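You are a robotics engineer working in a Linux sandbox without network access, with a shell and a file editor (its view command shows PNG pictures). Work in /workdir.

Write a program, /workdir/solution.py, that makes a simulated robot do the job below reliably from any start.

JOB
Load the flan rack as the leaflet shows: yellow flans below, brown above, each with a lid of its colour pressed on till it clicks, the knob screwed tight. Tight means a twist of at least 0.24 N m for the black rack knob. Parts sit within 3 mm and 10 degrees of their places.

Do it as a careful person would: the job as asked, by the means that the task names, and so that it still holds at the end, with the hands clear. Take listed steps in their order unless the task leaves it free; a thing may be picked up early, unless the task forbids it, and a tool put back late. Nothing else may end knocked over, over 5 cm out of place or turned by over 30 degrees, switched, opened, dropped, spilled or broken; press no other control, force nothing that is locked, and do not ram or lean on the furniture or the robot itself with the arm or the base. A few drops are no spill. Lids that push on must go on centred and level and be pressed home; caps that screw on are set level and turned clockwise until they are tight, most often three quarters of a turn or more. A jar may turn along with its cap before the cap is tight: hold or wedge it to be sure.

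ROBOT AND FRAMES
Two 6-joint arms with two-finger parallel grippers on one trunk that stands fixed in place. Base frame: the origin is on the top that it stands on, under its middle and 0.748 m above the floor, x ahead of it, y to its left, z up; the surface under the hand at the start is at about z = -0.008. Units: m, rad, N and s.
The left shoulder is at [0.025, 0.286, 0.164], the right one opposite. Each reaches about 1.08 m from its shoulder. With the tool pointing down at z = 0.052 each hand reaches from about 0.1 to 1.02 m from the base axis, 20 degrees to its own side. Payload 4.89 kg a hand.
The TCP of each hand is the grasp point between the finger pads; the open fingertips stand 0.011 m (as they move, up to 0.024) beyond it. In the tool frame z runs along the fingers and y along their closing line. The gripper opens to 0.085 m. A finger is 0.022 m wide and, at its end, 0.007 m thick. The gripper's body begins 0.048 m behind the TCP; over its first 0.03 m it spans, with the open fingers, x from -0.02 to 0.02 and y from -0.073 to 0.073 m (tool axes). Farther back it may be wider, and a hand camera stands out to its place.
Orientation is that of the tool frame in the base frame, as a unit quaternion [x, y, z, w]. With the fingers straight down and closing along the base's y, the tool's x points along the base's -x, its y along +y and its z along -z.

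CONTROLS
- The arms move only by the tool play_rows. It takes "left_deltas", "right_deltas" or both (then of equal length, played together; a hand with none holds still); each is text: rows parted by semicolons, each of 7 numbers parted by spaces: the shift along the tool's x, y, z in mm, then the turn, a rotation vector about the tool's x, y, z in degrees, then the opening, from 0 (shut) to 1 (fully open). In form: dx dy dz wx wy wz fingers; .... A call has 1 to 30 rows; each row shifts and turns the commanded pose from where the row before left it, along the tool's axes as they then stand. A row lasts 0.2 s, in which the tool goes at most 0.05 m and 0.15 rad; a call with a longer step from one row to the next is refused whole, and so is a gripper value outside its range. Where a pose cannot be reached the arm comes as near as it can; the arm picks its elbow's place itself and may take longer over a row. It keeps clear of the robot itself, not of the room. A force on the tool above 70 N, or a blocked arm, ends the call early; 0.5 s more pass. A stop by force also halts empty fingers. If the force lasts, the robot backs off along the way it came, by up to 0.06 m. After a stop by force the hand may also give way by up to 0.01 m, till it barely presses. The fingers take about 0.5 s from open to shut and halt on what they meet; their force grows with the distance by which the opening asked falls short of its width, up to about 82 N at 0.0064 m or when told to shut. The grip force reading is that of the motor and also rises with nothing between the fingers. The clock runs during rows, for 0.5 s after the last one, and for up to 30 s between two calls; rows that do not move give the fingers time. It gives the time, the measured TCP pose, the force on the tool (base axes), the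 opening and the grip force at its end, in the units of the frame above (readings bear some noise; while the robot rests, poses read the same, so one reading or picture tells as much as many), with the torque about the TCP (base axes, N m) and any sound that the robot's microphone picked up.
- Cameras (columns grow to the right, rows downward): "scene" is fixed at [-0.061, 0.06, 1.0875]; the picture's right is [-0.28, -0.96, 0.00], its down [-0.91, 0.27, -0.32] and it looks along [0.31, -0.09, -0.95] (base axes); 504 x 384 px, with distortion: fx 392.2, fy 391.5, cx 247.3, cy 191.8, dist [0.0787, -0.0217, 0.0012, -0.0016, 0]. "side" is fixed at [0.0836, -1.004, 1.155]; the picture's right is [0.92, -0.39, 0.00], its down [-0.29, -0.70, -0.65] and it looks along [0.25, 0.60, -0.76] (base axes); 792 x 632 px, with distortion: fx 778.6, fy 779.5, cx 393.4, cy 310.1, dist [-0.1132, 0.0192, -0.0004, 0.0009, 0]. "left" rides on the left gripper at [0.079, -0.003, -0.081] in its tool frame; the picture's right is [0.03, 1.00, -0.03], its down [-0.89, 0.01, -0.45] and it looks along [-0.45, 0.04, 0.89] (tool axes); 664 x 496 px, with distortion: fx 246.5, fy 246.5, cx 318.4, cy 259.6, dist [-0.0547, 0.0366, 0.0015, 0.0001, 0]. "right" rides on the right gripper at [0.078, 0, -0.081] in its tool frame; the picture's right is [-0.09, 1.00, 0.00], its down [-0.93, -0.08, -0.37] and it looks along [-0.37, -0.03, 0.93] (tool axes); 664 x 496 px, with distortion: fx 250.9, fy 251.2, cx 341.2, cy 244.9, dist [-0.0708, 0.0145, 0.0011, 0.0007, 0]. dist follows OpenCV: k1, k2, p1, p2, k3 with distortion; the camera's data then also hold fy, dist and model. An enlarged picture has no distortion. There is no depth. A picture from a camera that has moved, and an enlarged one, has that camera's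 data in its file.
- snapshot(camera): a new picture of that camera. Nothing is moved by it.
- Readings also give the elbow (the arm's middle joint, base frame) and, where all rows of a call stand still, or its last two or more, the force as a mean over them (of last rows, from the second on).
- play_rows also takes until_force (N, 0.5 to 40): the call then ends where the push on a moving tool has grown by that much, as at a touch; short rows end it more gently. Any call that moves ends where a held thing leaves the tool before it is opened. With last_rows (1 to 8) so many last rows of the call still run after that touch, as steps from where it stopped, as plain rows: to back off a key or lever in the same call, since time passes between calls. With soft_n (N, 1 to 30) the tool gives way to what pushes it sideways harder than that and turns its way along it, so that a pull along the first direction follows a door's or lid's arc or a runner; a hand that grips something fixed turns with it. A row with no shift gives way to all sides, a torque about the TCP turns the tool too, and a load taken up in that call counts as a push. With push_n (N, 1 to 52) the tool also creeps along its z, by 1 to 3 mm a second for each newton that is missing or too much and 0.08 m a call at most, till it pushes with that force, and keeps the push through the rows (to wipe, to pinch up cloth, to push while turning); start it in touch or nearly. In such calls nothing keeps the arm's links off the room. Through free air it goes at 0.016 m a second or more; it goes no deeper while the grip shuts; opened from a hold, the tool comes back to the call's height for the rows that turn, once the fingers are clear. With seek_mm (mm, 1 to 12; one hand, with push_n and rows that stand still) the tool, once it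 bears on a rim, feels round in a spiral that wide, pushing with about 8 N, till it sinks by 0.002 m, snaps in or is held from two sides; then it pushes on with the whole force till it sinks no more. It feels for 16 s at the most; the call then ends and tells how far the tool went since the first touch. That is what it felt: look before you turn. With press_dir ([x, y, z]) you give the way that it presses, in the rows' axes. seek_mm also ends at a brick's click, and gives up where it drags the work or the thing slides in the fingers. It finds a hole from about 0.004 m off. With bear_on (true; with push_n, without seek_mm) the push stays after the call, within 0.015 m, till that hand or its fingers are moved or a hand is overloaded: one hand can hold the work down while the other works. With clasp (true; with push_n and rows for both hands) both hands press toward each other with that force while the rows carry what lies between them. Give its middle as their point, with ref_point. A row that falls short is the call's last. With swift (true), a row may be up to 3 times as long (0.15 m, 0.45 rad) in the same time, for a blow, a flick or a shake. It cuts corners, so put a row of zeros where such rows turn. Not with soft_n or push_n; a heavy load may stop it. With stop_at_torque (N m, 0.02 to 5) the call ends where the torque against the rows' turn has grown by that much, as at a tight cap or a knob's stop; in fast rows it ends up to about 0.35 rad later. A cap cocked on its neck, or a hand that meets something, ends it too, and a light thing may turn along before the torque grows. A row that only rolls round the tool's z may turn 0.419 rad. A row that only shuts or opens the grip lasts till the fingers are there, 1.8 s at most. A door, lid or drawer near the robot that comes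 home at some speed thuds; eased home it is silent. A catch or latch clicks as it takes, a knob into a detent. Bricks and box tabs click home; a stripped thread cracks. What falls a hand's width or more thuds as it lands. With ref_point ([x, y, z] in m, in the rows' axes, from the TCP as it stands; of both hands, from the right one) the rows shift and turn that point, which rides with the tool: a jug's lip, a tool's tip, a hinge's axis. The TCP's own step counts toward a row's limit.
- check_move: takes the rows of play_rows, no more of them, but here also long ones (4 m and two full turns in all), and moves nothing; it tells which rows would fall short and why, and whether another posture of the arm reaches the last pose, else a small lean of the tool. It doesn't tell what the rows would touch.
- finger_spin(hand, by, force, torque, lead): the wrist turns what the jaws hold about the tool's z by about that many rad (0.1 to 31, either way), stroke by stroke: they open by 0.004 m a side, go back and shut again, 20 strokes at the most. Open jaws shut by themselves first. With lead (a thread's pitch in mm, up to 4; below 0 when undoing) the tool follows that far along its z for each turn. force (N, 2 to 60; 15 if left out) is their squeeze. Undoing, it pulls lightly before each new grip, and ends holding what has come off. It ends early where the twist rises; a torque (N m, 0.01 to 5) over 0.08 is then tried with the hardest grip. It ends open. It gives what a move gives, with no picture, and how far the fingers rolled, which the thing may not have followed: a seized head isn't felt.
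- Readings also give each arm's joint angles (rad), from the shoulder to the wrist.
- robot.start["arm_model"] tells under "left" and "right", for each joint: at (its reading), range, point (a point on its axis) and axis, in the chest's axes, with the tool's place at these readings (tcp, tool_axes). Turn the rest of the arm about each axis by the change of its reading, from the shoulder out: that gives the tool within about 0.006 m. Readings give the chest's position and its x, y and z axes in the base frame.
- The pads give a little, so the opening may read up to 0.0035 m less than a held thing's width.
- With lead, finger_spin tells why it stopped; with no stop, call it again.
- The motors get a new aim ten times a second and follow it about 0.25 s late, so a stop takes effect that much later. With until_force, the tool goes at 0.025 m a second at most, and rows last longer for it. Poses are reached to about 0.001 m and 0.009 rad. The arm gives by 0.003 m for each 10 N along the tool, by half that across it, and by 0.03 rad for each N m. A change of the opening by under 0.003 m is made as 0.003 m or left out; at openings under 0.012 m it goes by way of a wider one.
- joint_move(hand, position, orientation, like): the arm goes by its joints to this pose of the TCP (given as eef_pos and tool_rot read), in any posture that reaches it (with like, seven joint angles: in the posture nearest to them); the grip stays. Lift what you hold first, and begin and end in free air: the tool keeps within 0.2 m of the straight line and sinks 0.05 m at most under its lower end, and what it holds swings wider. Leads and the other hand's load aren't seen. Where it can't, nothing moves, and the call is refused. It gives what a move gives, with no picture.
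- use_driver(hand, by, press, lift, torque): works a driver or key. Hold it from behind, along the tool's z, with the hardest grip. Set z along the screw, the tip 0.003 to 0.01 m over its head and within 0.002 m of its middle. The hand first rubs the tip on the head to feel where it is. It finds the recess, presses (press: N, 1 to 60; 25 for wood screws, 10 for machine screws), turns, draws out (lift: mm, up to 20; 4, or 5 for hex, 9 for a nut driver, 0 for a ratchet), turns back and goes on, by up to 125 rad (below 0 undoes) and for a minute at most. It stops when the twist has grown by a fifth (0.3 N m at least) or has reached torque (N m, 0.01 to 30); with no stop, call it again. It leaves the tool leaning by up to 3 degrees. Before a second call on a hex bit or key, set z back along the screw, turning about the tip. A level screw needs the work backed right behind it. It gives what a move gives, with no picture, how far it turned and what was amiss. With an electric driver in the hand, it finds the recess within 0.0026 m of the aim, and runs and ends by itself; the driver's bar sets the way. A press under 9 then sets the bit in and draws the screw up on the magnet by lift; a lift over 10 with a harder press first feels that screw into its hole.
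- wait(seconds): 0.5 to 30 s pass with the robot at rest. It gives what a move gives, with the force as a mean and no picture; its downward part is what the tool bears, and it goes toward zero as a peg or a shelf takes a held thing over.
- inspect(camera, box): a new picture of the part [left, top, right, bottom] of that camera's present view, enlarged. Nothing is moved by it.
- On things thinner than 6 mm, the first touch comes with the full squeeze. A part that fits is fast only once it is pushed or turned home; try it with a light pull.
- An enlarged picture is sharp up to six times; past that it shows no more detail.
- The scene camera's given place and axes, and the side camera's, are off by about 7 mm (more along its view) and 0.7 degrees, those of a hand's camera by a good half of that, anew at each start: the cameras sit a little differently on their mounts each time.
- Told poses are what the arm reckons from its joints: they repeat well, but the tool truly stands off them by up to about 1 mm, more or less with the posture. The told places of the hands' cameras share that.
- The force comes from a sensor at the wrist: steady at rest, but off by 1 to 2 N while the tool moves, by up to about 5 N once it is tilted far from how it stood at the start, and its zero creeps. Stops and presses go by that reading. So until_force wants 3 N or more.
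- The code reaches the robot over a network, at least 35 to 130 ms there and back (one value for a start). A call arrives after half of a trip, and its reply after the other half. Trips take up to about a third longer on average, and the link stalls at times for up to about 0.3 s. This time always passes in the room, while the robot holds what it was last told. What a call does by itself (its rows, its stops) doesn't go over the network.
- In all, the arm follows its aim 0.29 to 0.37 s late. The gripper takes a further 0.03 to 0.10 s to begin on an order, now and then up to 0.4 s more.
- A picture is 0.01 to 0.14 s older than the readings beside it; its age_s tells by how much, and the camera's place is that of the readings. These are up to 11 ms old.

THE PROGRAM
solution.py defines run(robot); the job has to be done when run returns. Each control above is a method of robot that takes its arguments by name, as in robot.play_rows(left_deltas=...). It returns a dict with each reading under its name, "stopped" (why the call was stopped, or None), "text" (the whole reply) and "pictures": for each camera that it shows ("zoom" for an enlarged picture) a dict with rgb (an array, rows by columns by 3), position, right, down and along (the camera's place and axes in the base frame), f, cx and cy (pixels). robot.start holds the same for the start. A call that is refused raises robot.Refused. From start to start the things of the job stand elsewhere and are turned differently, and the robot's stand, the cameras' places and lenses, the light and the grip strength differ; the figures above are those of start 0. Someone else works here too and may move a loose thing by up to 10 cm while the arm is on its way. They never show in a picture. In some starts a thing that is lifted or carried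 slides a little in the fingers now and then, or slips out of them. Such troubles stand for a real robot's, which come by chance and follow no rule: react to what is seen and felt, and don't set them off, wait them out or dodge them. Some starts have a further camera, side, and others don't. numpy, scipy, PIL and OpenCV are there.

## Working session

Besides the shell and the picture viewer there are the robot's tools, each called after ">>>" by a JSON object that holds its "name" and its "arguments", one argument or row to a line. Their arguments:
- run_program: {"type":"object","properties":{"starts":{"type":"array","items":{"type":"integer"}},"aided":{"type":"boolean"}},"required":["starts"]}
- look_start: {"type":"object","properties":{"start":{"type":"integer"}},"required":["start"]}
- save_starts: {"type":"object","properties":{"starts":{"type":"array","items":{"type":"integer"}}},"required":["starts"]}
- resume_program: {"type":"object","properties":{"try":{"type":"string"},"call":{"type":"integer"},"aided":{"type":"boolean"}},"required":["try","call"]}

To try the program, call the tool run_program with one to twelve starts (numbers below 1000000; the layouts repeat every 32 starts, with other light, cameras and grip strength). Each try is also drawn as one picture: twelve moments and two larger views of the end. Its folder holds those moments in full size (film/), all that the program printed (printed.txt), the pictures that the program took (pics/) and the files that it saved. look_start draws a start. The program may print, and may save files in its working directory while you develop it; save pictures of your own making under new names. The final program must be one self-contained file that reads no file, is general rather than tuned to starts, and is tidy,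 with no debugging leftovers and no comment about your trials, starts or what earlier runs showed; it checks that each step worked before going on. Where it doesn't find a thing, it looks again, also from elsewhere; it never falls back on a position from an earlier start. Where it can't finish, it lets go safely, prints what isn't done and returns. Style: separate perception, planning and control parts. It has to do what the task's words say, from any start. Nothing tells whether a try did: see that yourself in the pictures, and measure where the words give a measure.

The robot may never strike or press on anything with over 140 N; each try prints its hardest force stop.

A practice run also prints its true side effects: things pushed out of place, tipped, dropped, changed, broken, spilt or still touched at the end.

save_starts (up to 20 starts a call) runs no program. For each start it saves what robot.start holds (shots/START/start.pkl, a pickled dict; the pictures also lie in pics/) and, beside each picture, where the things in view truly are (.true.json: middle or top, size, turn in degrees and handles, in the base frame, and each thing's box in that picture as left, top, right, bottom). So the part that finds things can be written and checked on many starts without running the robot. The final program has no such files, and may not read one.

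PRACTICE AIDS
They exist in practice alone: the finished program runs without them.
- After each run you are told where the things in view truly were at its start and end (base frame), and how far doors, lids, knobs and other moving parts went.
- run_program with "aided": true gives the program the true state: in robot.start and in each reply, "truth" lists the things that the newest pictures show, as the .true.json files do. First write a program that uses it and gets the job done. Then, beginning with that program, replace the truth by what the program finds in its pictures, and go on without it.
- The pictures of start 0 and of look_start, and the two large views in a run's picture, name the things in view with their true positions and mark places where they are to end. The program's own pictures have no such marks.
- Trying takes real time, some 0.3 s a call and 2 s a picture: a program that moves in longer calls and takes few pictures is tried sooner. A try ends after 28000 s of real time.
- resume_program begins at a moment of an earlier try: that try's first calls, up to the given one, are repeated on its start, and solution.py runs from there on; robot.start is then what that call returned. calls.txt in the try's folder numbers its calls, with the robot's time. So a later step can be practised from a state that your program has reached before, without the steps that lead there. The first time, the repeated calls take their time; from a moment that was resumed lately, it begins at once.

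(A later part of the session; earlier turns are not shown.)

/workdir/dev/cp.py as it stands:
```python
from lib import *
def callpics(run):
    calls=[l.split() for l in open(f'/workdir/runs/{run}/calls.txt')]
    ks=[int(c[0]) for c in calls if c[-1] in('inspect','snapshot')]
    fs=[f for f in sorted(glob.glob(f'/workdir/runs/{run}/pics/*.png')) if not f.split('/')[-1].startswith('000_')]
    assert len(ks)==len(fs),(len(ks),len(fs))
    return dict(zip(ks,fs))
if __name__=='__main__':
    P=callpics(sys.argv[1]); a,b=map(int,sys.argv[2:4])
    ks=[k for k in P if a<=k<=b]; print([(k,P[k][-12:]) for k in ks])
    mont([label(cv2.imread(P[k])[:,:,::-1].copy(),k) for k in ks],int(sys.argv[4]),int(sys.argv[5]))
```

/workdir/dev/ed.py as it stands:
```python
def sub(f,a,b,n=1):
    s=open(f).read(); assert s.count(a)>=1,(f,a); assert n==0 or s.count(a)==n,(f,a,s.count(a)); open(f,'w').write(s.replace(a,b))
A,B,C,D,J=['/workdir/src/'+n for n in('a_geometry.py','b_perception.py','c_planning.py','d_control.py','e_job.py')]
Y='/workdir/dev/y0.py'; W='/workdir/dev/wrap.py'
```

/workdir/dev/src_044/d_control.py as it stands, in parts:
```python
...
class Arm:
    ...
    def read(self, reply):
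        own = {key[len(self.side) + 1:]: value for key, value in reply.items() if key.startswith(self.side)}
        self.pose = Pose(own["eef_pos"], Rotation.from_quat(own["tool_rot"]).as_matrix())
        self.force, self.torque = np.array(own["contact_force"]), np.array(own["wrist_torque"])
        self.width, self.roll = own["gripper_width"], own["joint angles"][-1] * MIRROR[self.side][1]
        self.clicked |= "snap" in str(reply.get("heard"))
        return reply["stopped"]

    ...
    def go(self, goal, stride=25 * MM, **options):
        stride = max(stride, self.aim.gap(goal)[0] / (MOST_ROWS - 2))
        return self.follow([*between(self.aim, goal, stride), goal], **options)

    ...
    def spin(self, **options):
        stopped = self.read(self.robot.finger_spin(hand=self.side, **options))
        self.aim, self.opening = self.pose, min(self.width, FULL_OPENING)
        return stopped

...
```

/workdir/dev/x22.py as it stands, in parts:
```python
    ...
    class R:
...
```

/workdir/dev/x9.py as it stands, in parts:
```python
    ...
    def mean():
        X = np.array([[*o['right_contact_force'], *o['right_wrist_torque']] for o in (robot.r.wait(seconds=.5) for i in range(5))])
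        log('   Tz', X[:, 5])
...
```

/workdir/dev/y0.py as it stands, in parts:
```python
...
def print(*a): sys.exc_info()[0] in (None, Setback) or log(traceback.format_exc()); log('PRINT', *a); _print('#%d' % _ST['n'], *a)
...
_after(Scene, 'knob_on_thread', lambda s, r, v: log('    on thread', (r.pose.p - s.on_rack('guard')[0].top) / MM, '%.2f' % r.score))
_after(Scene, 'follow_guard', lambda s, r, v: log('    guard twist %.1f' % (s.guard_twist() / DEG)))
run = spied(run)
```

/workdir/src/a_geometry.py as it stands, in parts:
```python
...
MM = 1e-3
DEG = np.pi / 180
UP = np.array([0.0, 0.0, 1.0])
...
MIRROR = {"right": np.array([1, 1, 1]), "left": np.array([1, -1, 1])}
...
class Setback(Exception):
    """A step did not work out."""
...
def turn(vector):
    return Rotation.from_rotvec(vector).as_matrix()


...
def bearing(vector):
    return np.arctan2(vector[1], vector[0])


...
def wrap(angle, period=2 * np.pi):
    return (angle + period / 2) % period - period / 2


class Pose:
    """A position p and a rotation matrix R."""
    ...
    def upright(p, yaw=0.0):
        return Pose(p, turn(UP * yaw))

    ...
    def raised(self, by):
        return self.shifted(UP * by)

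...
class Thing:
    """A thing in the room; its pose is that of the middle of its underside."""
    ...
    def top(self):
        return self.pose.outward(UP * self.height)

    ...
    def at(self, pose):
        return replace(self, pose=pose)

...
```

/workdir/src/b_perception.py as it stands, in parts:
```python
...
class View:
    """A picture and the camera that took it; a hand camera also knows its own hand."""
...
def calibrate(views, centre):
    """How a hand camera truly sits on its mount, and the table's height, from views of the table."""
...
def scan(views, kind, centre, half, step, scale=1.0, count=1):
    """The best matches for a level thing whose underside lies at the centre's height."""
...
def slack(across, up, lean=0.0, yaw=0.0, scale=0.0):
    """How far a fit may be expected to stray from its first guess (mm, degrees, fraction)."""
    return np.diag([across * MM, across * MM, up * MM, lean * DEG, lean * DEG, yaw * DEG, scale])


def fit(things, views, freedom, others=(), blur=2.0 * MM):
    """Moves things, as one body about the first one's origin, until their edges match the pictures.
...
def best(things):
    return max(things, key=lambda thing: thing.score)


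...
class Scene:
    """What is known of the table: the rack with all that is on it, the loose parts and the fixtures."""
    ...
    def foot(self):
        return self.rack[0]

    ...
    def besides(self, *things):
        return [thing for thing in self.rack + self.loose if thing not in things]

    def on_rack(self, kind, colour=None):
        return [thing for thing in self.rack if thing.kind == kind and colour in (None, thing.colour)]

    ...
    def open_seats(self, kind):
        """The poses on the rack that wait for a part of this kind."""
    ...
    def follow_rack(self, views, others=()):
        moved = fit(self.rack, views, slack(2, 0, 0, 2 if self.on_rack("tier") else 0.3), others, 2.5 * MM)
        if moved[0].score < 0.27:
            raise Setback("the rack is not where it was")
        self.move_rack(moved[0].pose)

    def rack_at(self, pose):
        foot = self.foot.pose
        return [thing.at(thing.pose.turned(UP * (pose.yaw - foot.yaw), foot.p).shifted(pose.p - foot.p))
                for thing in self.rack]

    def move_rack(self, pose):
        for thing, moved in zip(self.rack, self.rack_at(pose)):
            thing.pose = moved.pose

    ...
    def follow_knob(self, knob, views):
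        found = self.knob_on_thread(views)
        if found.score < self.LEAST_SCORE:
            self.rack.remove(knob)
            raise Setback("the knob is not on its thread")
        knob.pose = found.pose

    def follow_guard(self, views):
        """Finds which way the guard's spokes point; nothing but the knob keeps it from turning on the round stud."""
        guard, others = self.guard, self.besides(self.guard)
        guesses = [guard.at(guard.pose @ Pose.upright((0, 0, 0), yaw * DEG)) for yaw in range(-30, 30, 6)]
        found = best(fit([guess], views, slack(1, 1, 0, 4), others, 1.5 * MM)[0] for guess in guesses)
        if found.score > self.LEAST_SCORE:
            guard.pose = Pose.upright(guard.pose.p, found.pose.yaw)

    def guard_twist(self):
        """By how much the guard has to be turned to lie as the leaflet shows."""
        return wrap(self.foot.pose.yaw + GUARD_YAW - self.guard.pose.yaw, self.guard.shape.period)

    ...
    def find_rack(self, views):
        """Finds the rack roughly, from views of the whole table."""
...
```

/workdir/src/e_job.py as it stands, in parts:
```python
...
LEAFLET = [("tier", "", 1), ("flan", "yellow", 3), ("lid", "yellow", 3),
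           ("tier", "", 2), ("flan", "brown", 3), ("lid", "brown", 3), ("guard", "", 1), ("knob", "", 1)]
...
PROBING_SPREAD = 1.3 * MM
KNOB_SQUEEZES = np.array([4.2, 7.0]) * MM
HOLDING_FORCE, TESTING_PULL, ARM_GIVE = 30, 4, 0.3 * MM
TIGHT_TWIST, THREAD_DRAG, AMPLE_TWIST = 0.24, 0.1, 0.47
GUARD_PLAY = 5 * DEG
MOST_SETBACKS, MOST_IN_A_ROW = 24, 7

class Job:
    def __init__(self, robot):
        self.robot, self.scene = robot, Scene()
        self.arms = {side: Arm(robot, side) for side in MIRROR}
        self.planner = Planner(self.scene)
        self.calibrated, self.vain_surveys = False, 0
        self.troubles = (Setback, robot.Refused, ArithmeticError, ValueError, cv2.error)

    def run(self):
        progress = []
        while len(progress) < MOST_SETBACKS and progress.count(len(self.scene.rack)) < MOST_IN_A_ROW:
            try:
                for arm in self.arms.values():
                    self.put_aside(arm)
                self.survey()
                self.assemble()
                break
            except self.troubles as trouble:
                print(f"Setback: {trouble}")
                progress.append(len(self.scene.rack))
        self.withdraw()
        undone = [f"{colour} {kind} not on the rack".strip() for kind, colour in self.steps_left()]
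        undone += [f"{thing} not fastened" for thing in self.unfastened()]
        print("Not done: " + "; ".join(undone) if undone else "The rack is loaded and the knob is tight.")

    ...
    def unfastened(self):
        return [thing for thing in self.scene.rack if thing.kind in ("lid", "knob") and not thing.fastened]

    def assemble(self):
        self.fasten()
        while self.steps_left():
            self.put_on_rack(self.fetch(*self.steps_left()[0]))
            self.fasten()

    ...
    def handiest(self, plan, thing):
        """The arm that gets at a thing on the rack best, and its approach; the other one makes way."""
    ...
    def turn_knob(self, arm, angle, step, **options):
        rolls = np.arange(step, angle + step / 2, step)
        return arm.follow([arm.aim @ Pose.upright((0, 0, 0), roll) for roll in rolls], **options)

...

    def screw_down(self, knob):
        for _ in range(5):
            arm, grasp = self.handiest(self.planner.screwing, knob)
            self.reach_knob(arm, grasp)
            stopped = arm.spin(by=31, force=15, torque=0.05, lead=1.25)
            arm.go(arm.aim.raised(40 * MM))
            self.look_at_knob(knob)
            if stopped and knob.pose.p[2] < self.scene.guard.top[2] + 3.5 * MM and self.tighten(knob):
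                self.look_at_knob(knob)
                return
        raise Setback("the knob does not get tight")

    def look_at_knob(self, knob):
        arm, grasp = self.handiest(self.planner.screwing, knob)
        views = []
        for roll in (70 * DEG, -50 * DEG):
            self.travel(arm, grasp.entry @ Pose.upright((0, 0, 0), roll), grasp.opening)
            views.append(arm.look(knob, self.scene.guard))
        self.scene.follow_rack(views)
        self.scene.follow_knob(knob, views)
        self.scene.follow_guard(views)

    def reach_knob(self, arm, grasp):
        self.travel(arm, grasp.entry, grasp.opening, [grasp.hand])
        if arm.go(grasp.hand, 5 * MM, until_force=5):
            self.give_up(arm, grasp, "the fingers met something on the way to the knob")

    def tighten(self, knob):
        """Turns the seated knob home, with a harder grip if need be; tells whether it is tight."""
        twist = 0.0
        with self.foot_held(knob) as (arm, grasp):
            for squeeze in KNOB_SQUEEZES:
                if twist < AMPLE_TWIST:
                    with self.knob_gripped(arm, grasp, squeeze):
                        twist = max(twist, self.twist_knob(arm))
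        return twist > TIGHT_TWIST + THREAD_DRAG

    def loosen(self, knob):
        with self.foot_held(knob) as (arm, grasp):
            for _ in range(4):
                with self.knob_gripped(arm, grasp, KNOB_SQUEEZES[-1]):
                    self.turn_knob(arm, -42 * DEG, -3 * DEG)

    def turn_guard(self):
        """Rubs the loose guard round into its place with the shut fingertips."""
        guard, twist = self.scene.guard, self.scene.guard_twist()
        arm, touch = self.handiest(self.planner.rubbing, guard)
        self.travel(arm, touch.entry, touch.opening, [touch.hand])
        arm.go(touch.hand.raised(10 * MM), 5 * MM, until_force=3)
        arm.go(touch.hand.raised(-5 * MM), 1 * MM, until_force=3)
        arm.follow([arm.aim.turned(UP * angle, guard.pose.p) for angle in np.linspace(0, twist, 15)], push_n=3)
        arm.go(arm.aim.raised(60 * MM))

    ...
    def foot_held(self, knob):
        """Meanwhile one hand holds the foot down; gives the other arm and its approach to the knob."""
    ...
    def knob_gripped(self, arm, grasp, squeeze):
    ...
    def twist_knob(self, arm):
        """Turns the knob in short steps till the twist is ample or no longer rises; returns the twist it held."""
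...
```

View /workdir/dev/m.png

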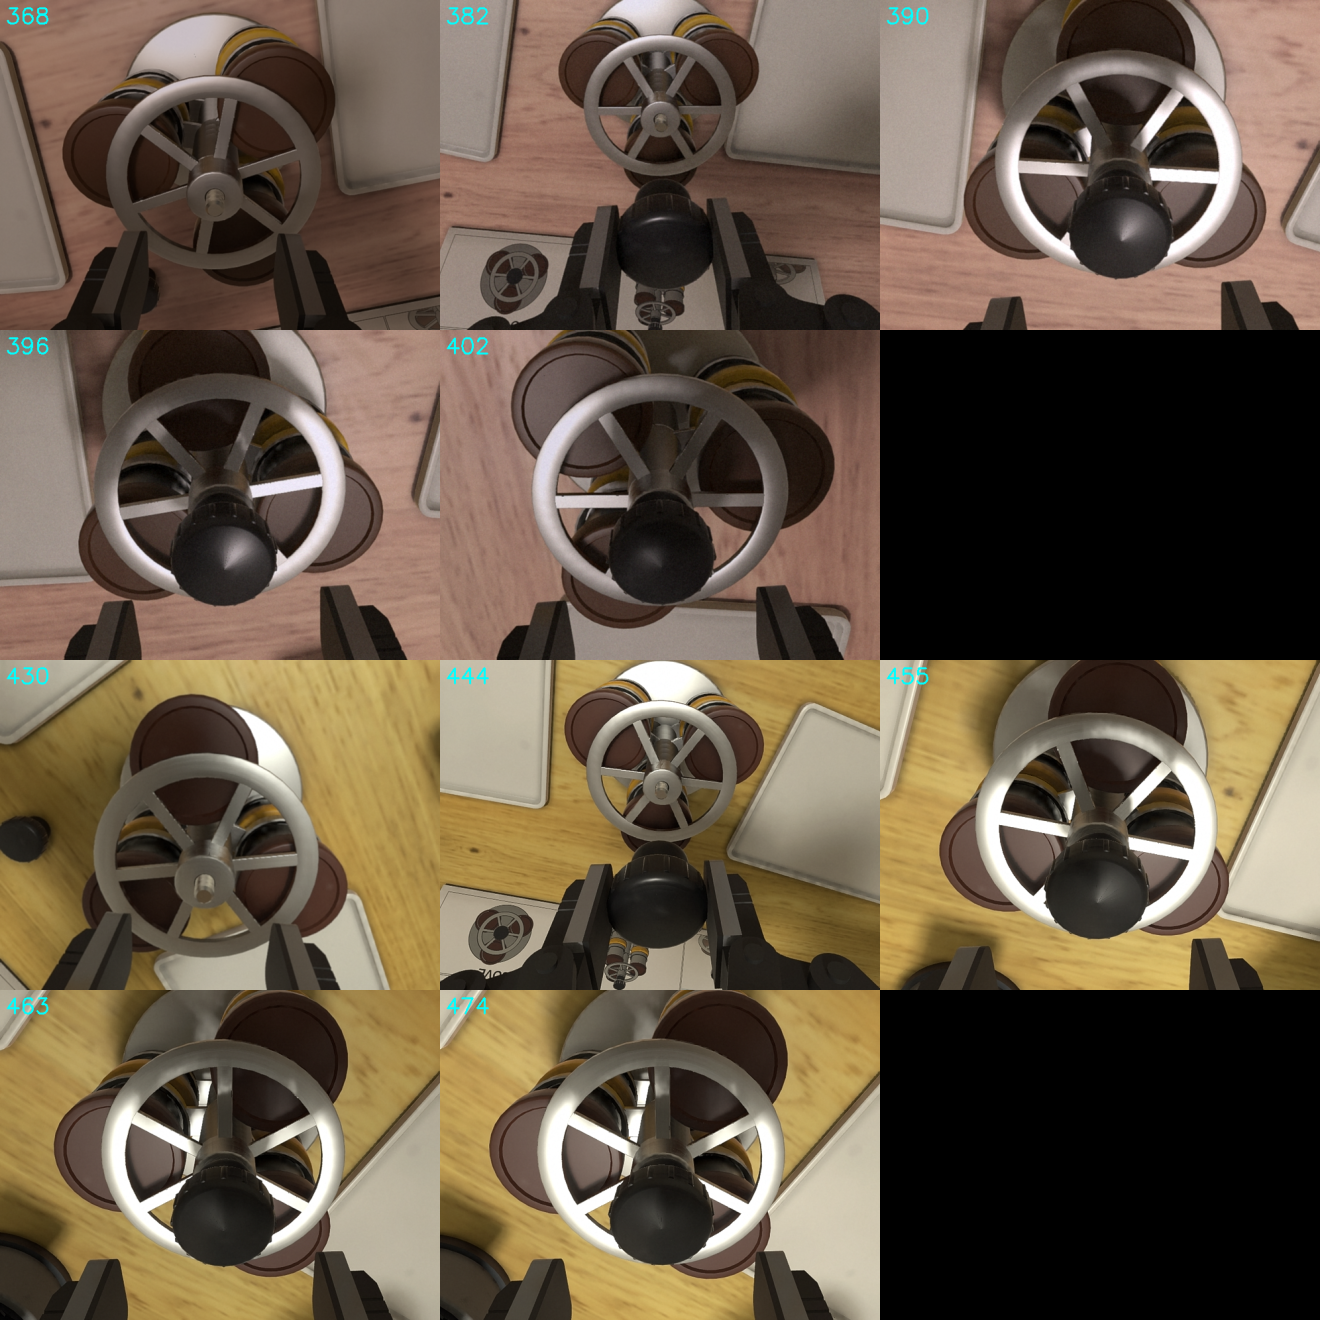

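```bash
cd /workdir/dev && python - <<'E'
from ed import *
sub(B,'''    def follow_guard(self, views):
        """Finds which way the guard's spokes point; nothing but the knob keeps it from turning on the round stud."""
        guard, others = self.guard, self.besides(self.guard)
        guesses = [guard.at(guard.pose @ Pose.upright((0, 0, 0), yaw * DEG)) for yaw in range(-30, 30, 6)]
''','''    def follow_turning(self, views):
        """Finds how far the rack, and the guard on its round stud, have turned along with the knob."""
        racks = [self.rack_at(self.foot.pose.rolled(yaw * DEG)) for yaw in range(-60, 60, 12)]
        self.move_rack(best(fit(rack, views, slack(2, 0, 0, 5), blur=3 * MM)[0] for rack in racks).pose)
        self.follow_rack(views)
        guard, others = self.guard, self.besides(self.guard)
        guesses = [guard.at(guard.pose.rolled(yaw * DEG)) for yaw in range(-30, 30, 6)]
''')
sub(J,'''        self.scene.follow_rack(views)
        self.scene.follow_knob(knob, views)
        self.scene.follow_guard(views)
''','''        self.scene.follow_turning(views)
        self.scene.follow_knob(knob, views)
''')
sub(J,'grasp.entry @ Pose.upright((0, 0, 0), roll)','grasp.entry.rolled(roll)')
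sub(J,'arm.aim @ Pose.upright((0, 0, 0), roll)','arm.aim.rolled(roll)')
sub(Y,"'follow_guard'","'follow_turning'")
s=open(J).read()
a=s.index("    def screw_down(self, knob):"); b=s.index("    def look_at_knob(")
s=s[:a]+'''    def screw_down(self, knob):
        for _ in range(5):
            if self.twist > THREAD_DRAG or self.spin_down(knob):
                self.tighten(knob)
                self.look_at_knob(knob)
                if self.twist > TIGHT_TWIST + THREAD_DRAG:
                    return
        raise Setback("the knob does not get tight")

    def spin_down(self, knob):
        """Runs the loose knob down its thread; tells whether it has reached the guard."""
        arm, grasp = self.handiest(self.planner.screwing, knob)
        self.reach_knob(arm, grasp)
        stopped = arm.spin(by=31, force=15, torque=0.05, lead=1.25)
        arm.go(arm.aim.raised(40 * MM))
        self.look_at_knob(knob)
        return stopped and knob.pose.p[2] < self.scene.guard.top[2] + 3.5 * MM

'''+s[b:]
a=s.index("    def tighten(self, knob):"); b=s.index("    def turn_guard(")
s=s[:a]+'''    def tighten(self, knob):
        """Turns the seated knob home stroke by stroke, with a harder grip if need be."""
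        with self.foot_held(knob) as (arm, grasp):
            for squeeze in (LIGHT_SQUEEZE, *[HARD_SQUEEZE] * 3):
                if self.twist < AMPLE_TWIST:
                    with self.knob_gripped(arm, grasp, squeeze):
                        self.twist = max(self.twist, self.twist_knob(arm))

    def loosen(self, knob):
        with self.foot_held(knob) as (arm, grasp):
            for _ in range(3):
                with self.knob_gripped(arm, grasp, HARD_SQUEEZE):
                    self.twist = 0.0
                    self.turn_knob(arm, -48 * DEG, -3 * DEG)

'''+s[b:]
s=s.replace("KNOB_SQUEEZES = np.array([4.2, 7.0]) * MM","LIGHT_SQUEEZE, HARD_SQUEEZE = 4.2 * MM, 7 * MM")
s=s.replace("        self.calibrated, self.vain_surveys = False, 0\n","        self.calibrated, self.vain_surveys = False, 0\n        self.twist = 0.0  # The most that the knob has withstood, in N m.\n")
open(J,'w').write(s)
E
sed -n '/^class Pose/,/^def between/p' ../src/a_geometry.py; grep -n "Pose.upright((0, 0, 0)" ../src/*.py; cat lib.py; sed -n 13,30p ../src/b_perception.py; cat ../runs/044_start2033/pics/525_zoom.json; ls ../runs/048_start2026/pics | grep png | tr '\n' ' '
```

```text
class Pose:
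    """A position p and a rotation matrix R."""

    def __init__(self, p=(0, 0, 0), R=None):
        self.p = np.array(p, float)
        self.R = np.eye(3) if R is None else np.array(R, float)

    @staticmethod
    def upright(p, yaw=0.0):
        return Pose(p, turn(UP * yaw))

    def __matmul__(self, other):
        return Pose(self.p + self.R @ other.p, self.R @ other.R)

    def inverse(self):
        return Pose(-self.p @ self.R, self.R.T)

    def outward(self, points):
        return np.asarray(points) @ self.R.T + self.p

    def inward(self, points):
        return (np.asarray(points) - self.p) @ self.R

    def shifted(self, by):
        return Pose(self.p + by, self.R)

    def raised(self, by):
        return self.shifted(UP * by)

    def levelled(self, height):
        return Pose.upright([*self.p[:2], height], self.yaw)

    def drawn_back(self, by):
        return self.shifted(-self.R[:, 2] * by)

    def turned(self, vector, about):
        R = turn(vector)
        return Pose(about + R @ (self.p - about), R @ self.R)

    def toward(self, other, share):
        return Pose(self.p + (other.p - self.p) * share, self.R @ turn(turn_vector(self.R.T @ other.R) * share))

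    def gap(self, other):
        """Distance and angle to another pose."""
        return np.linalg.norm(other.p - self.p), np.linalg.norm(turn_vector(self.R.T @ other.R))

    def near(self, other, distance, angle):
        return bool(np.all(np.less(self.gap(other), (distance, angle))))

    @property
    def yaw(self):
        return np.arctan2(self.R[1, 0] - self.R[0, 1], self.R[0, 0] + self.R[1, 1])

    @property
    def lean(self):
        return np.arccos(np.clip(self.R[2, 2], -1, 1))


def between(start, goal, stride=45 * MM):
../src/c_planning.py:335:        level_jaws = Pose.upright((0, 0, 0), np.pi / 2 - bearing(load.pose.R[1]))
import glob,pickle,json,sys,time,re
for _f in sorted(glob.glob('/workdir/src/*.py')): exec(compile(open(_f).read(),_f,'exec'))
np.set_printoptions(precision=2,suppress=True,linewidth=200)
def truth(s):
    T={}
    for f in glob.glob(f'/workdir/shots/{s%32}/pics/*.true.json'):
        for t in json.load(open(f))['things']: T[(t['name'],tuple(t['centre']))]=t
    out=[]
    sc=np.mean([t['size'][0]/.1349*.5+t['size'][2]/.1482*.5 for t in T.values() if t['name']=='rack foot'])
    for t in T.values():
        k=t['name'].split()[-1]; c='' if k not in('flan','lid') else 'yellow' if t['name'].split()[0] in('egg','yellow') else 'brown'
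        out.append(Thing(k,Pose.upright([*t['centre'][:2],t['foot_top_z'][0]],t['yaw']*DEG),sc,c,t['tilt']))
    return out
def mont(ims,cols,w,out='/workdir/dev/m.png'):
    h=int(w*ims[0].shape[0]/ims[0].shape[1]); ims=[cv2.resize(i,(w,h),interpolation=cv2.INTER_AREA) for i in ims]
    while len(ims)%cols: ims.append(np.zeros_like(ims[0]))
    cv2.imwrite(out,np.vstack([np.hstack(ims[i:i+cols]) for i in range(0,len(ims),cols)])[:,:,::-1])
def logview(e,m=Pose()): return View(e['pic'],m,Pose(e['p'],Rotation.from_quat(e['q']).as_matrix()),e['w'])
def draw(v,things,k=2,col=(255,0,0),others=None):
    im=cv2.resize(v.rgb,None,fx=k,fy=k,interpolation=cv2.INTER_CUBIC)
    for t in things:
        sh=t.shape_from(v.camera.p); P=t.pose.outward(sh.points*t.scale); F=sh.facing@t.pose.R.T
        ok=((v.camera.p-P)*F).sum(1)>=0
        ok&=v.sees(P,t,[o for o in (others or []) if o is not t])
        for u in (v.project(P)[ok]+.5)*k-.5:
            cv2.circle(im,(int(round(u[0])),int(round(u[1]))),0 if k<2 else 1,col,-1)
    return im
def survey(s,zoom=False):
    L=pickle.load(open(f'/workdir/runs/006_start{s}/log.pkl','rb')); C=pickle.load(open('/workdir/dev/cal6.pkl','rb'))
    return {side:[logview(e,Pose(*C[s,side][:2])) for e in L if e['side']==side and e['tag'].endswith('_z')==zoom] for side in('right','left')},(C[s,'right'][2]+C[s,'left'][2])/2
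def unpack(t): return Thing(t[0], Pose(t[1], t[2]), *t[3:])
def ps(P): return '(%.1f %.1f %.1f y%.1f l%.1f)' % (*P.p / MM, P.yaw / DEG, P.lean / DEG)
class Pics:
    def __init__(s,run): s.L=pickle.load(open(glob.glob(f'/workdir/runs/{run}*/pics.pkl')[0] if '_' not in run else f'/workdir/runs/{run}/pics.pkl','rb'))
    def __len__(s): return len(s.L)
    def __getitem__(s,i):
        e=s.L[i]; p,R=e['told']
        err=[x['err'] for x in s.L if x['side']==e['side']][-1]
        pic=dict(rgb=cv2.imdecode(np.frombuffer(e['png'],np.uint8),1),position=p,right=R[:,0],down=R[:,1],along=R[:,2],f=e['focal'][0],fy=e['focal'][1],cx=e['middle'][0]+.5,cy=e['middle'][1]+.5,dist=e['dist'])
        v=View(pic,Pose(*err),Pose(*e['hand']),e['w']); v.things=[unpack(t) for t in e['things']]; v.index=i; v.side=e['side']; return v
def label(im,t): cv2.putText(im,str(t),(8,im.shape[0]//14),0,im.shape[0]/450,(0,255,255),2); return im
def crop(v,ts,c,r,k=4):
    im=draw(v,ts,k,(0,255,0)); u=(v.project(c)+.5)*k; h=int(r*v.focal[0]/v.camera.inward(c)[2]*k)
    return cv2.getRectSubPix(im,(2*h,2*h),tuple(map(float,u)))
def surveys(pat='/workdir/runs/02[01]_*'):
    for f in sorted(glob.glob(pat)):
        s=int(re.search(r'start(\d+)',f)[1]); P=Pics(f.split('/')[-1]); z=float(re.search(r'STOCK table (\S+)',open(f+'/dev.txt').read())[1])*MM
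        yield s,[P[i] for i in range(10)],z
    if '02[01]' in pat:
        for s in (15,17,19,21,24,29):
            V,z=survey(s); yield s,V['right']+V['left'],z
def ortho(V,z,step=2*MM,c=(0.38,0),half=(.42,.8)):
    g=ground_grid(np.array([*c,z]),half,step); best=np.zeros(g.shape[:2]); im=np.zeros((*g.shape[:2],3),np.uint8)
    for v in V:
        w=unit(v.camera.p-g)[...,2]*v.sees(g); k=w>best; im[k]=sample(v.rgb,v.project(g))[k]; best=np.maximum(best,w)
    return g,im
def full_scene(s):
    z,fx,walls,trays=pickle.load(open('/workdir/dev/fix.pkl','rb'))[s]
    sc=Scene(); sc.table,sc.fixtures,sc.walls,sc.trays=z,fx,[Pose(*w) for w in walls],[(Pose(p,R),h) for p,R,h in trays]
    f=[t for t in truth(s) if t.kind=='foot'][0]; f.pose=Pose.upright([*f.pose.p[:2],z],f.pose.yaw+90*DEG)
    sc.rack=[f,replace(f,kind='post')]
    for kind,col,n in LEAFLET:
        for seat in sc.open_seats(kind): sc.rack.append(Thing(kind,seat.raised(-8*MM*(kind=='knob')),f.scale,col))
    return sc
def scene_at(run,k):
    txt=open(f'/workdir/runs/{run}/dev.txt').read(); P=Pics(run)
    m=list(re.finditer(r'  RACK .*\n(?:.*\n)*?  STOCK table (\S+) scale (\S+).*\n((?:      .*\n)+)',txt))[k]
    V=[P[int(i)] for i in re.findall(r' pic (\d+)',txt[:m.start()])[-10:]]
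    sc=Scene(); sc.table=float(m[1])*MM; sc.find_fixtures(V)
    for r,c,kind,x,y,z,w in re.findall(r' ([R ]) (yellow |brown |unknown )?([a-z]+) \((\S+) (\S+) (\S+) y(\S+) l',m[3]):
        (sc.rack if r=='R' else sc.loose).append(Thing(kind,Pose.upright(np.array([x,y,z],float)*MM,float(w)*DEG),float(m[2]),c.strip()))
    return sc,V
def hp(x,y,z,yaw,t): return Pose(np.array([x,y,z])*MM,hand_rotation(yaw*DEG,t*DEG))
class View:
    """A picture and the camera that took it; a hand camera also knows its own hand."""

    def __init__(self, picture, mount_error=Pose(), hand=None, opening=FULL_OPENING):
        axes = np.column_stack([picture["right"], picture["down"], picture["along"]])
        self.told = Pose(picture["position"], Rotation.from_matrix(axes).as_matrix())
        self.picture, self.camera = picture, self.told @ mount_error
        self.rgb = np.ascontiguousarray(picture["rgb"], np.uint8)
        self.size = np.array(self.rgb.shape[1::-1])
        self.focal = np.array([picture["f"], picture.get("fy", picture["f"])])
        self.middle = np.array([picture["cx"], picture["cy"]]) - 0.5
        self.distortion = np.array(picture.get("dist", np.zeros(5)))[:4]
        self.hand, self.opening = hand, opening
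        self.tones = cv2.GaussianBlur(np.log(self.rgb.astype(np.float32) + 20), (0, 0), 0.8)

    def remounted(self, mount_error):
        return View(self.picture, mount_error, self.hand, self.opening)

{"position": [0.1716, 0.003, 0.2902], "right": [0.3007, 0.9524, 0.0517], "down": [0.8397, -0.2901, 0.4591], "along": [0.4522, -0.0947, -0.8869], "f": 674.2, "cx": 387.0, "cy": 292.5, "age_s": 0.053}482_right.png 483_left.png 484_scene.png 489_right.png 492_right.png 495_right.png 498_right.png 501_right.png 506_left.png 509_left.png 512_left.png 516_left.png 519_left.png 522_zoom.png 525_zoom.png 528_zoom.png 531_zoom.png 534_zoom.png 537_zoom.png 540_zoom.png 541_scene.png 584_zoom.png 587_zoom.png 588_scene.png 597_zoom.png 600_zoom.png 601_scene.png 609_zoom.png 612_zoom.png 673_zoom.png 676_zoom.png 699_zoom.png 702_zoom.png 703_scene.png 706_scene.png 
```

```bash
cd /workdir/dev && grep -n "def rolled\|follow_turning\|def spin_down\|self.twist" ../src/*.py; sed -n '/    def screw_knob/,$p' ../src/e_job.py
```

```text
../src/b_perception.py:526:    def follow_turning(self, views):
../src/e_job.py:30:        self.twist = 0.0  # The most that the knob has withstood, in N m.
../src/e_job.py:365:            if self.twist > THREAD_DRAG or self.spin_down(knob):
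../src/e_job.py:368:                if self.twist > TIGHT_TWIST + THREAD_DRAG:
../src/e_job.py:372:    def spin_down(self, knob):
../src/e_job.py:387:        self.scene.follow_turning(views)
../src/e_job.py:399:                if self.twist < AMPLE_TWIST:
../src/e_job.py:401:                        self.twist = max(self.twist, self.twist_knob(arm))
../src/e_job.py:407:                    self.twist = 0.0
    def screw_knob(self, knob):
        """Screws the knob tight, and once more after setting the guard right if that has turned along."""
        self.screw_down(knob)
        for _ in range(3):
            if abs(self.scene.guard_twist()) > GUARD_PLAY:
                self.loosen(knob)
                self.turn_guard()
                self.screw_down(knob)

    def screw_down(self, knob):
        for _ in range(5):
            if self.twist > THREAD_DRAG or self.spin_down(knob):
                self.tighten(knob)
                self.look_at_knob(knob)
                if self.twist > TIGHT_TWIST + THREAD_DRAG:
                    return
        raise Setback("the knob does not get tight")

    def spin_down(self, knob):
        """Runs the loose knob down its thread; tells whether it has reached the guard."""
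        arm, grasp = self.handiest(self.planner.screwing, knob)
        self.reach_knob(arm, grasp)
        stopped = arm.spin(by=31, force=15, torque=0.05, lead=1.25)
        arm.go(arm.aim.raised(40 * MM))
        self.look_at_knob(knob)
        return stopped and knob.pose.p[2] < self.scene.guard.top[2] + 3.5 * MM

    def look_at_knob(self, knob):
        arm, grasp = self.handiest(self.planner.screwing, knob)
        views = []
        for roll in (70 * DEG, -50 * DEG):
            self.travel(arm, grasp.entry.rolled(roll), grasp.opening)
            views.append(arm.look(knob, self.scene.guard))
        self.scene.follow_turning(views)
        self.scene.follow_knob(knob, views)

    def reach_knob(self, arm, grasp):
        self.travel(arm, grasp.entry, grasp.opening, [grasp.hand])
        if arm.go(grasp.hand, 5 * MM, until_force=5):
            self.give_up(arm, grasp, "the fingers met something on the way to the knob")

    def tighten(self, knob):
        """Turns the seated knob home stroke by stroke, with a harder grip if need be."""
        with self.foot_held(knob) as (arm, grasp):
            for squeeze in (LIGHT_SQUEEZE, *[HARD_SQUEEZE] * 3):
                if self.twist < AMPLE_TWIST:
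                    with self.knob_gripped(arm, grasp, squeeze):
                        self.twist = max(self.twist, self.twist_knob(arm))

    def loosen(self, knob):
        with self.foot_held(knob) as (arm, grasp):
            for _ in range(3):
                with self.knob_gripped(arm, grasp, HARD_SQUEEZE):
                    self.twist = 0.0
                    self.turn_knob(arm, -48 * DEG, -3 * DEG)

    def turn_guard(self):
        """Rubs the loose guard round into its place with the shut fingertips."""
        guard, twist = self.scene.guard, self.scene.guard_twist()
        arm, touch = self.handiest(self.planner.rubbing, guard)
        self.travel(arm, touch.entry, touch.opening, [touch.hand])
        arm.go(touch.hand.raised(10 * MM), 5 * MM, until_force=3)
        arm.go(touch.hand.raised(-5 * MM), 1 * MM, until_force=3)
        arm.follow([arm.aim.turned(UP * angle, guard.pose.p) for angle in np.linspace(0, twist, 15)], push_n=3)
        arm.go(arm.aim.raised(60 * MM))

    @contextmanager
    def foot_held(self, knob):
        """Meanwhile one hand holds the foot down; gives the other arm and its approach to the knob."""
        holds = [(hold, holder, grasp, arm) for holder, arm in permutations(self.arms.values())
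                 if (hold := self.planner.holding(holder.side, holder.aim))
                 and (grasp := self.planner.screwing(arm.side, knob, arm.aim, hold))]
        if not holds:
            raise Setback("neither hand has room to hold the foot down")
        hold, holder, grasp, arm = min(holds, key=lambda option: option[0].cost)
        self.hold_foot(holder, hold)
        try:
            yield arm, grasp
        finally:
            holder.go(hold.entry.raised(HOLDING_FORCE * ARM_GIVE))
            holder.go(hold.lookout)

    def hold_foot(self, arm, hold):
        self.make_way(arm)
        self.travel(arm, hold.lookout, hold.opening, [hold.hand])
        if arm.go(hold.entry, 5 * MM, until_force=5) or not arm.go(hold.hand.raised(-5 * MM), 2 * MM, until_force=4):
            self.give_up(arm, hold, "the fingers did not come to bear on the foot")
        arm.follow([arm.aim] * 12, push_n=HOLDING_FORCE, press_dir=(-UP @ arm.aim.R).tolist(), bear_on=True)

    @contextmanager
    def knob_gripped(self, arm, grasp, squeeze):
        self.reach_knob(arm, grasp)
        arm.set_opening(HANDLING["knob"].width * self.scene.scale * MM - squeeze)
        try:
            yield
        finally:
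            arm.set_opening(grasp.opening)
            arm.go(arm.aim.raised(40 * MM))

    def twist_knob(self, arm):
        """Turns the knob in short steps till the twist is ample or no longer rises; returns the twist it held."""
        twists = [0.0] * 3
        for _ in range(14):
            self.turn_knob(arm, 4 * DEG, 4 * DEG / 3)
            twists.append(arm.torque[2])
            if min(twists[-2:]) > AMPLE_TWIST or max(twists[:-3]) > max(*twists[-3:], TIGHT_TWIST):
                break
        return sorted(twists)[-2]


def run(robot):
    Job(robot).run()
```

```bash
cd /workdir/dev && export OMP_NUM_THREADS=1 OPENBLAS_NUM_THREADS=1 && python - <<'E'
from ed import *
sub(A,'''    def toward(self, other, share):''','''    def rolled(self, angle):
        return Pose(self.p, self.R @ turn(UP * angle))

    def toward(self, other, share):''')
sub(C,"Pose.upright((0, 0, 0), np.pi / 2 - bearing(load.pose.R[1]))","Pose().rolled(np.pi / 2 - bearing(load.pose.R[1]))")
sub(J,'''        for _ in range(3):
            if abs(self.scene.guard_twist()) > GUARD_PLAY:
                self.loosen(knob)
                self.turn_guard()
                self.screw_down(knob)
''','''        while self.guard_is_askew() and self.guard_tries < MOST_GUARD_TRIES:
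            self.guard_tries += 1
            self.loosen(knob)
            self.turn_guard()
            self.screw_down(knob)
''')
sub(J,"self.calibrated, self.vain_surveys = False, 0\n","self.calibrated, self.vain_surveys, self.guard_tries = False, 0, 0\n")
sub(J,"GUARD_PLAY = 5 * DEG\nMOST_SETBACKS, MOST_IN_A_ROW = 24, 7","GUARD_PLAY = 6 * DEG\nMOST_SETBACKS, MOST_IN_A_ROW, MOST_GUARD_TRIES = 24, 7, 3")
sub(J,'''for thing in self.unfastened()]
        print(''','''for thing in self.unfastened()] + ["guard askew"] * self.guard_is_askew()
        print(''')
sub(J,'''    def assemble(self):''','''    def guard_is_askew(self):
        return bool(self.scene.on_rack("guard") and abs(self.scene.guard_twist()) > GUARD_PLAY)

    def assemble(self):''')
E
cat > t83.py <<'E'
from cp import *
def pic(f):
    j=json.load(open(f[:-4]+'.json')); j['rgb']=cv2.imread(f)[:,:,::-1]; return j
for run in sys.argv[1:]:
    P=callpics(run); ks=sorted(P); cal={}; SV=[]
    for side,kk in (('right',ks[:5]),('left',ks[5:10])):
        cal[side]=calibrate([View(pic(P[k])) for k in kk],np.array([.33,-.14,0])*MIRROR[side])
    table=np.mean([c[1] for c in cal.values()])
    SV=[View(pic(P[k]),cal['right' if i<5 else 'left'][0]) for i,k in enumerate(ks[:10])]
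    sc=Scene(); sc.table=table; sc.find_rack(SV); f=sc.foot
    for kind,col,n in LEAFLET:
        for seat in sc.open_seats(kind): sc.rack.append(Thing(kind,seat.raised(-8*MM*(kind=='knob')),sc.scale,col))
    res=[]
    for side in cal:
        V=[View(pic(P[k]),cal[side][0]) for k in ks[-2:]]
        S=Scene(); S.table=table; S.rack=[replace(t) for t in sc.rack]
        g,=scan(V,'guard',S.guard.pose.p,.16,1.5*MM,S.scale); S.move_rack(Pose([*g.pose.p[:2],table]))
        t0=time.time()
        c=[fit(S.rack_at(S.foot.pose.rolled(y*DEG)),V,slack(2,0,0,5),blur=3*MM)[0] for y in range(-60,60,12)]; dt=time.time()-t0
        try: S.follow_turning(V)
        except Setback: continue
        guard=S.guard; G=[fit([guard.at(guard.pose.rolled(y*DEG))],V,slack(1,1,0,4),S.besides(guard),1.5*MM)[0] for y in range(-30,30,6)]
        res.append((best(c).score,'%s %s yaw %.1f twist %.1f (%.0fs)\n   rack %s\n   guard %s'%(run,side,wrap(S.foot.pose.yaw-90*DEG,120*DEG)/DEG,S.guard_twist()/DEG,dt,' '.join('%.0f:%.2f'%(t.pose.yaw/DEG,t.score) for t in c),' '.join('%.0f:%.2f'%(wrap(t.pose.yaw-guard.pose.yaw)/DEG,t.score) for t in G))))
    print(max(res)[1],flush=True)
E
(python t83.py 044_start{2033,2035,2036,2037,2039,2040} > o1.txt 2>&1 & python t83.py 044_start{2041,2042,2043,2044,2045,2046} > o2.txt 2>&1; wait); cat o1.txt o2.txt
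```

```text
044_start2033 left yaw 41.1 twist 0.4 (8s)
   rack -62:0.27 -49:0.28 -39:0.24 -24:0.22 3:0.30 11:0.49 11:0.49 11:0.49 26:0.29 50:0.28
   guard -28:0.46 -20:0.46 -14:0.46 -10:0.46 -0:0.54 -0:0.54 0:0.54 11:0.46 16:0.47 26:0.46
044_start2035 left yaw 51.1 twist 2.0 (8s)
   rack -59:0.31 -51:0.30 -41:0.30 -26:0.26 -10:0.25 9:0.29 21:0.42 21:0.42 27:0.33 50:0.31
   guard -30:0.56 -23:0.56 -17:0.56 -11:0.56 -10:0.56 0:0.63 0:0.63 12:0.55 17:0.56 26:0.57
044_start2036 right yaw 21.7 twist -1.0 (8s)
   rack -67:0.32 -54:0.29 -30:0.28 -8:0.54 -8:0.54 -8:0.54 -0:0.32 14:0.25 46:0.27 53:0.32
   guard -33:0.44 -23:0.43 -11:0.45 -9:0.45 -0:0.53 0:0.53 0:0.53 9:0.46 12:0.45 17:0.45
044_start2037 right yaw 5.4 twist 1.2 (8s)
   rack -66:0.25 -35:0.27 -25:0.38 -25:0.38 -25:0.38 -13:0.24 10:0.19 34:0.25 34:0.26 43:0.23
   guard -35:0.48 -23:0.47 -11:0.48 -10:0.48 -0:0.54 0:0.54 0:0.54 11:0.48 15:0.49 21:0.49
044_start2039 right yaw 27.9 twist 0.2 (8s)
   rack -62:0.36 -54:0.32 -46:0.31 -11:0.33 -2:0.54 -2:0.54 -2:0.54 18:0.32 40:0.33 56:0.34
   guard -28:0.47 -18:0.50 -15:0.50 -10:0.50 -0:0.54 -0:0.54 0:0.54 10:0.49 15:0.50 23:0.49
044_start2040 right yaw 21.6 twist 0.4 (8s)
   rack -68:0.27 -54:0.25 -31:0.24 -9:0.37 -8:0.39 -8:0.39 2:0.28 27:0.25 41:0.27 51:0.28
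   guard -29:0.44 -21:0.45 -16:0.45 -12:0.46 -10:0.45 -0:0.49 9:0.45 12:0.45 14:0.46 22:0.45
044_start2041 right yaw 44.4 twist 0.8 (8s)
   rack -59:0.29 -54:0.28 -46:0.30 -24:0.23 1:0.27 14:0.47 14:0.47 14:0.47 23:0.33 56:0.29
   guard -31:0.51 -23:0.51 -17:0.50 -10:0.50 -0:0.57 -0:0.57 0:0.57 10:0.51 17:0.51 22:0.50
044_start2042 left yaw 20.7 twist -0.9 (8s)
   rack -68:0.33 -55:0.27 -25:0.27 -9:0.44 -9:0.44 -9:0.43 3:0.31 19:0.27 43:0.28 52:0.32
   guard -29:0.43 -18:0.46 -13:0.45 -10:0.46 -0:0.53 -0:0.54 0:0.54 10:0.45 13:0.46 18:0.46
044_start2043 right yaw 48.1 twist -0.8 (8s)
   rack -58:0.33 -55:0.32 -41:0.32 -22:0.28 -2:0.30 11:0.35 18:0.58 18:0.58 24:0.36 48:0.34
   guard -30:0.52 -21:0.52 -17:0.51 -11:0.51 -9:0.52 -0:0.56 0:0.56 10:0.51 16:0.51 27:0.51
044_start2044 right yaw 49.5 twist -2.2 (8s)
   rack -61:0.25 -52:0.23 -38:0.20 -25:0.22 -6:0.23 12:0.29 19:0.33 20:0.33 20:0.33 52:0.26
   guard -30:0.53 -25:0.54 -17:0.54 -11:0.52 -0:0.59 0:0.59 11:0.53 13:0.54 15:0.54 25:0.53
044_start2045 right yaw 11.8 twist -1.3 (8s)
   rack -63:0.29 -50:0.29 -27:0.31 -18:0.48 -18:0.48 -9:0.29 7:0.26 29:0.28 42:0.31 43:0.29
   guard -31:0.47 -22:0.47 -14:0.49 -10:0.49 -10:0.49 -0:0.51 10:0.49 13:0.49 16:0.50 22:0.49
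044_start2046 left yaw 37.8 twist -1.2 (8s)
   rack -61:0.25 -51:0.27 -38:0.24 -17:0.24 -0:0.30 8:0.36 8:0.36 9:0.34 33:0.26 51:0.27
   guard -28:0.45 -20:0.47 -17:0.48 -10:0.47 -10:0.46 0:0.52 0:0.52 11:0.45 16:0.46 23:0.47
```

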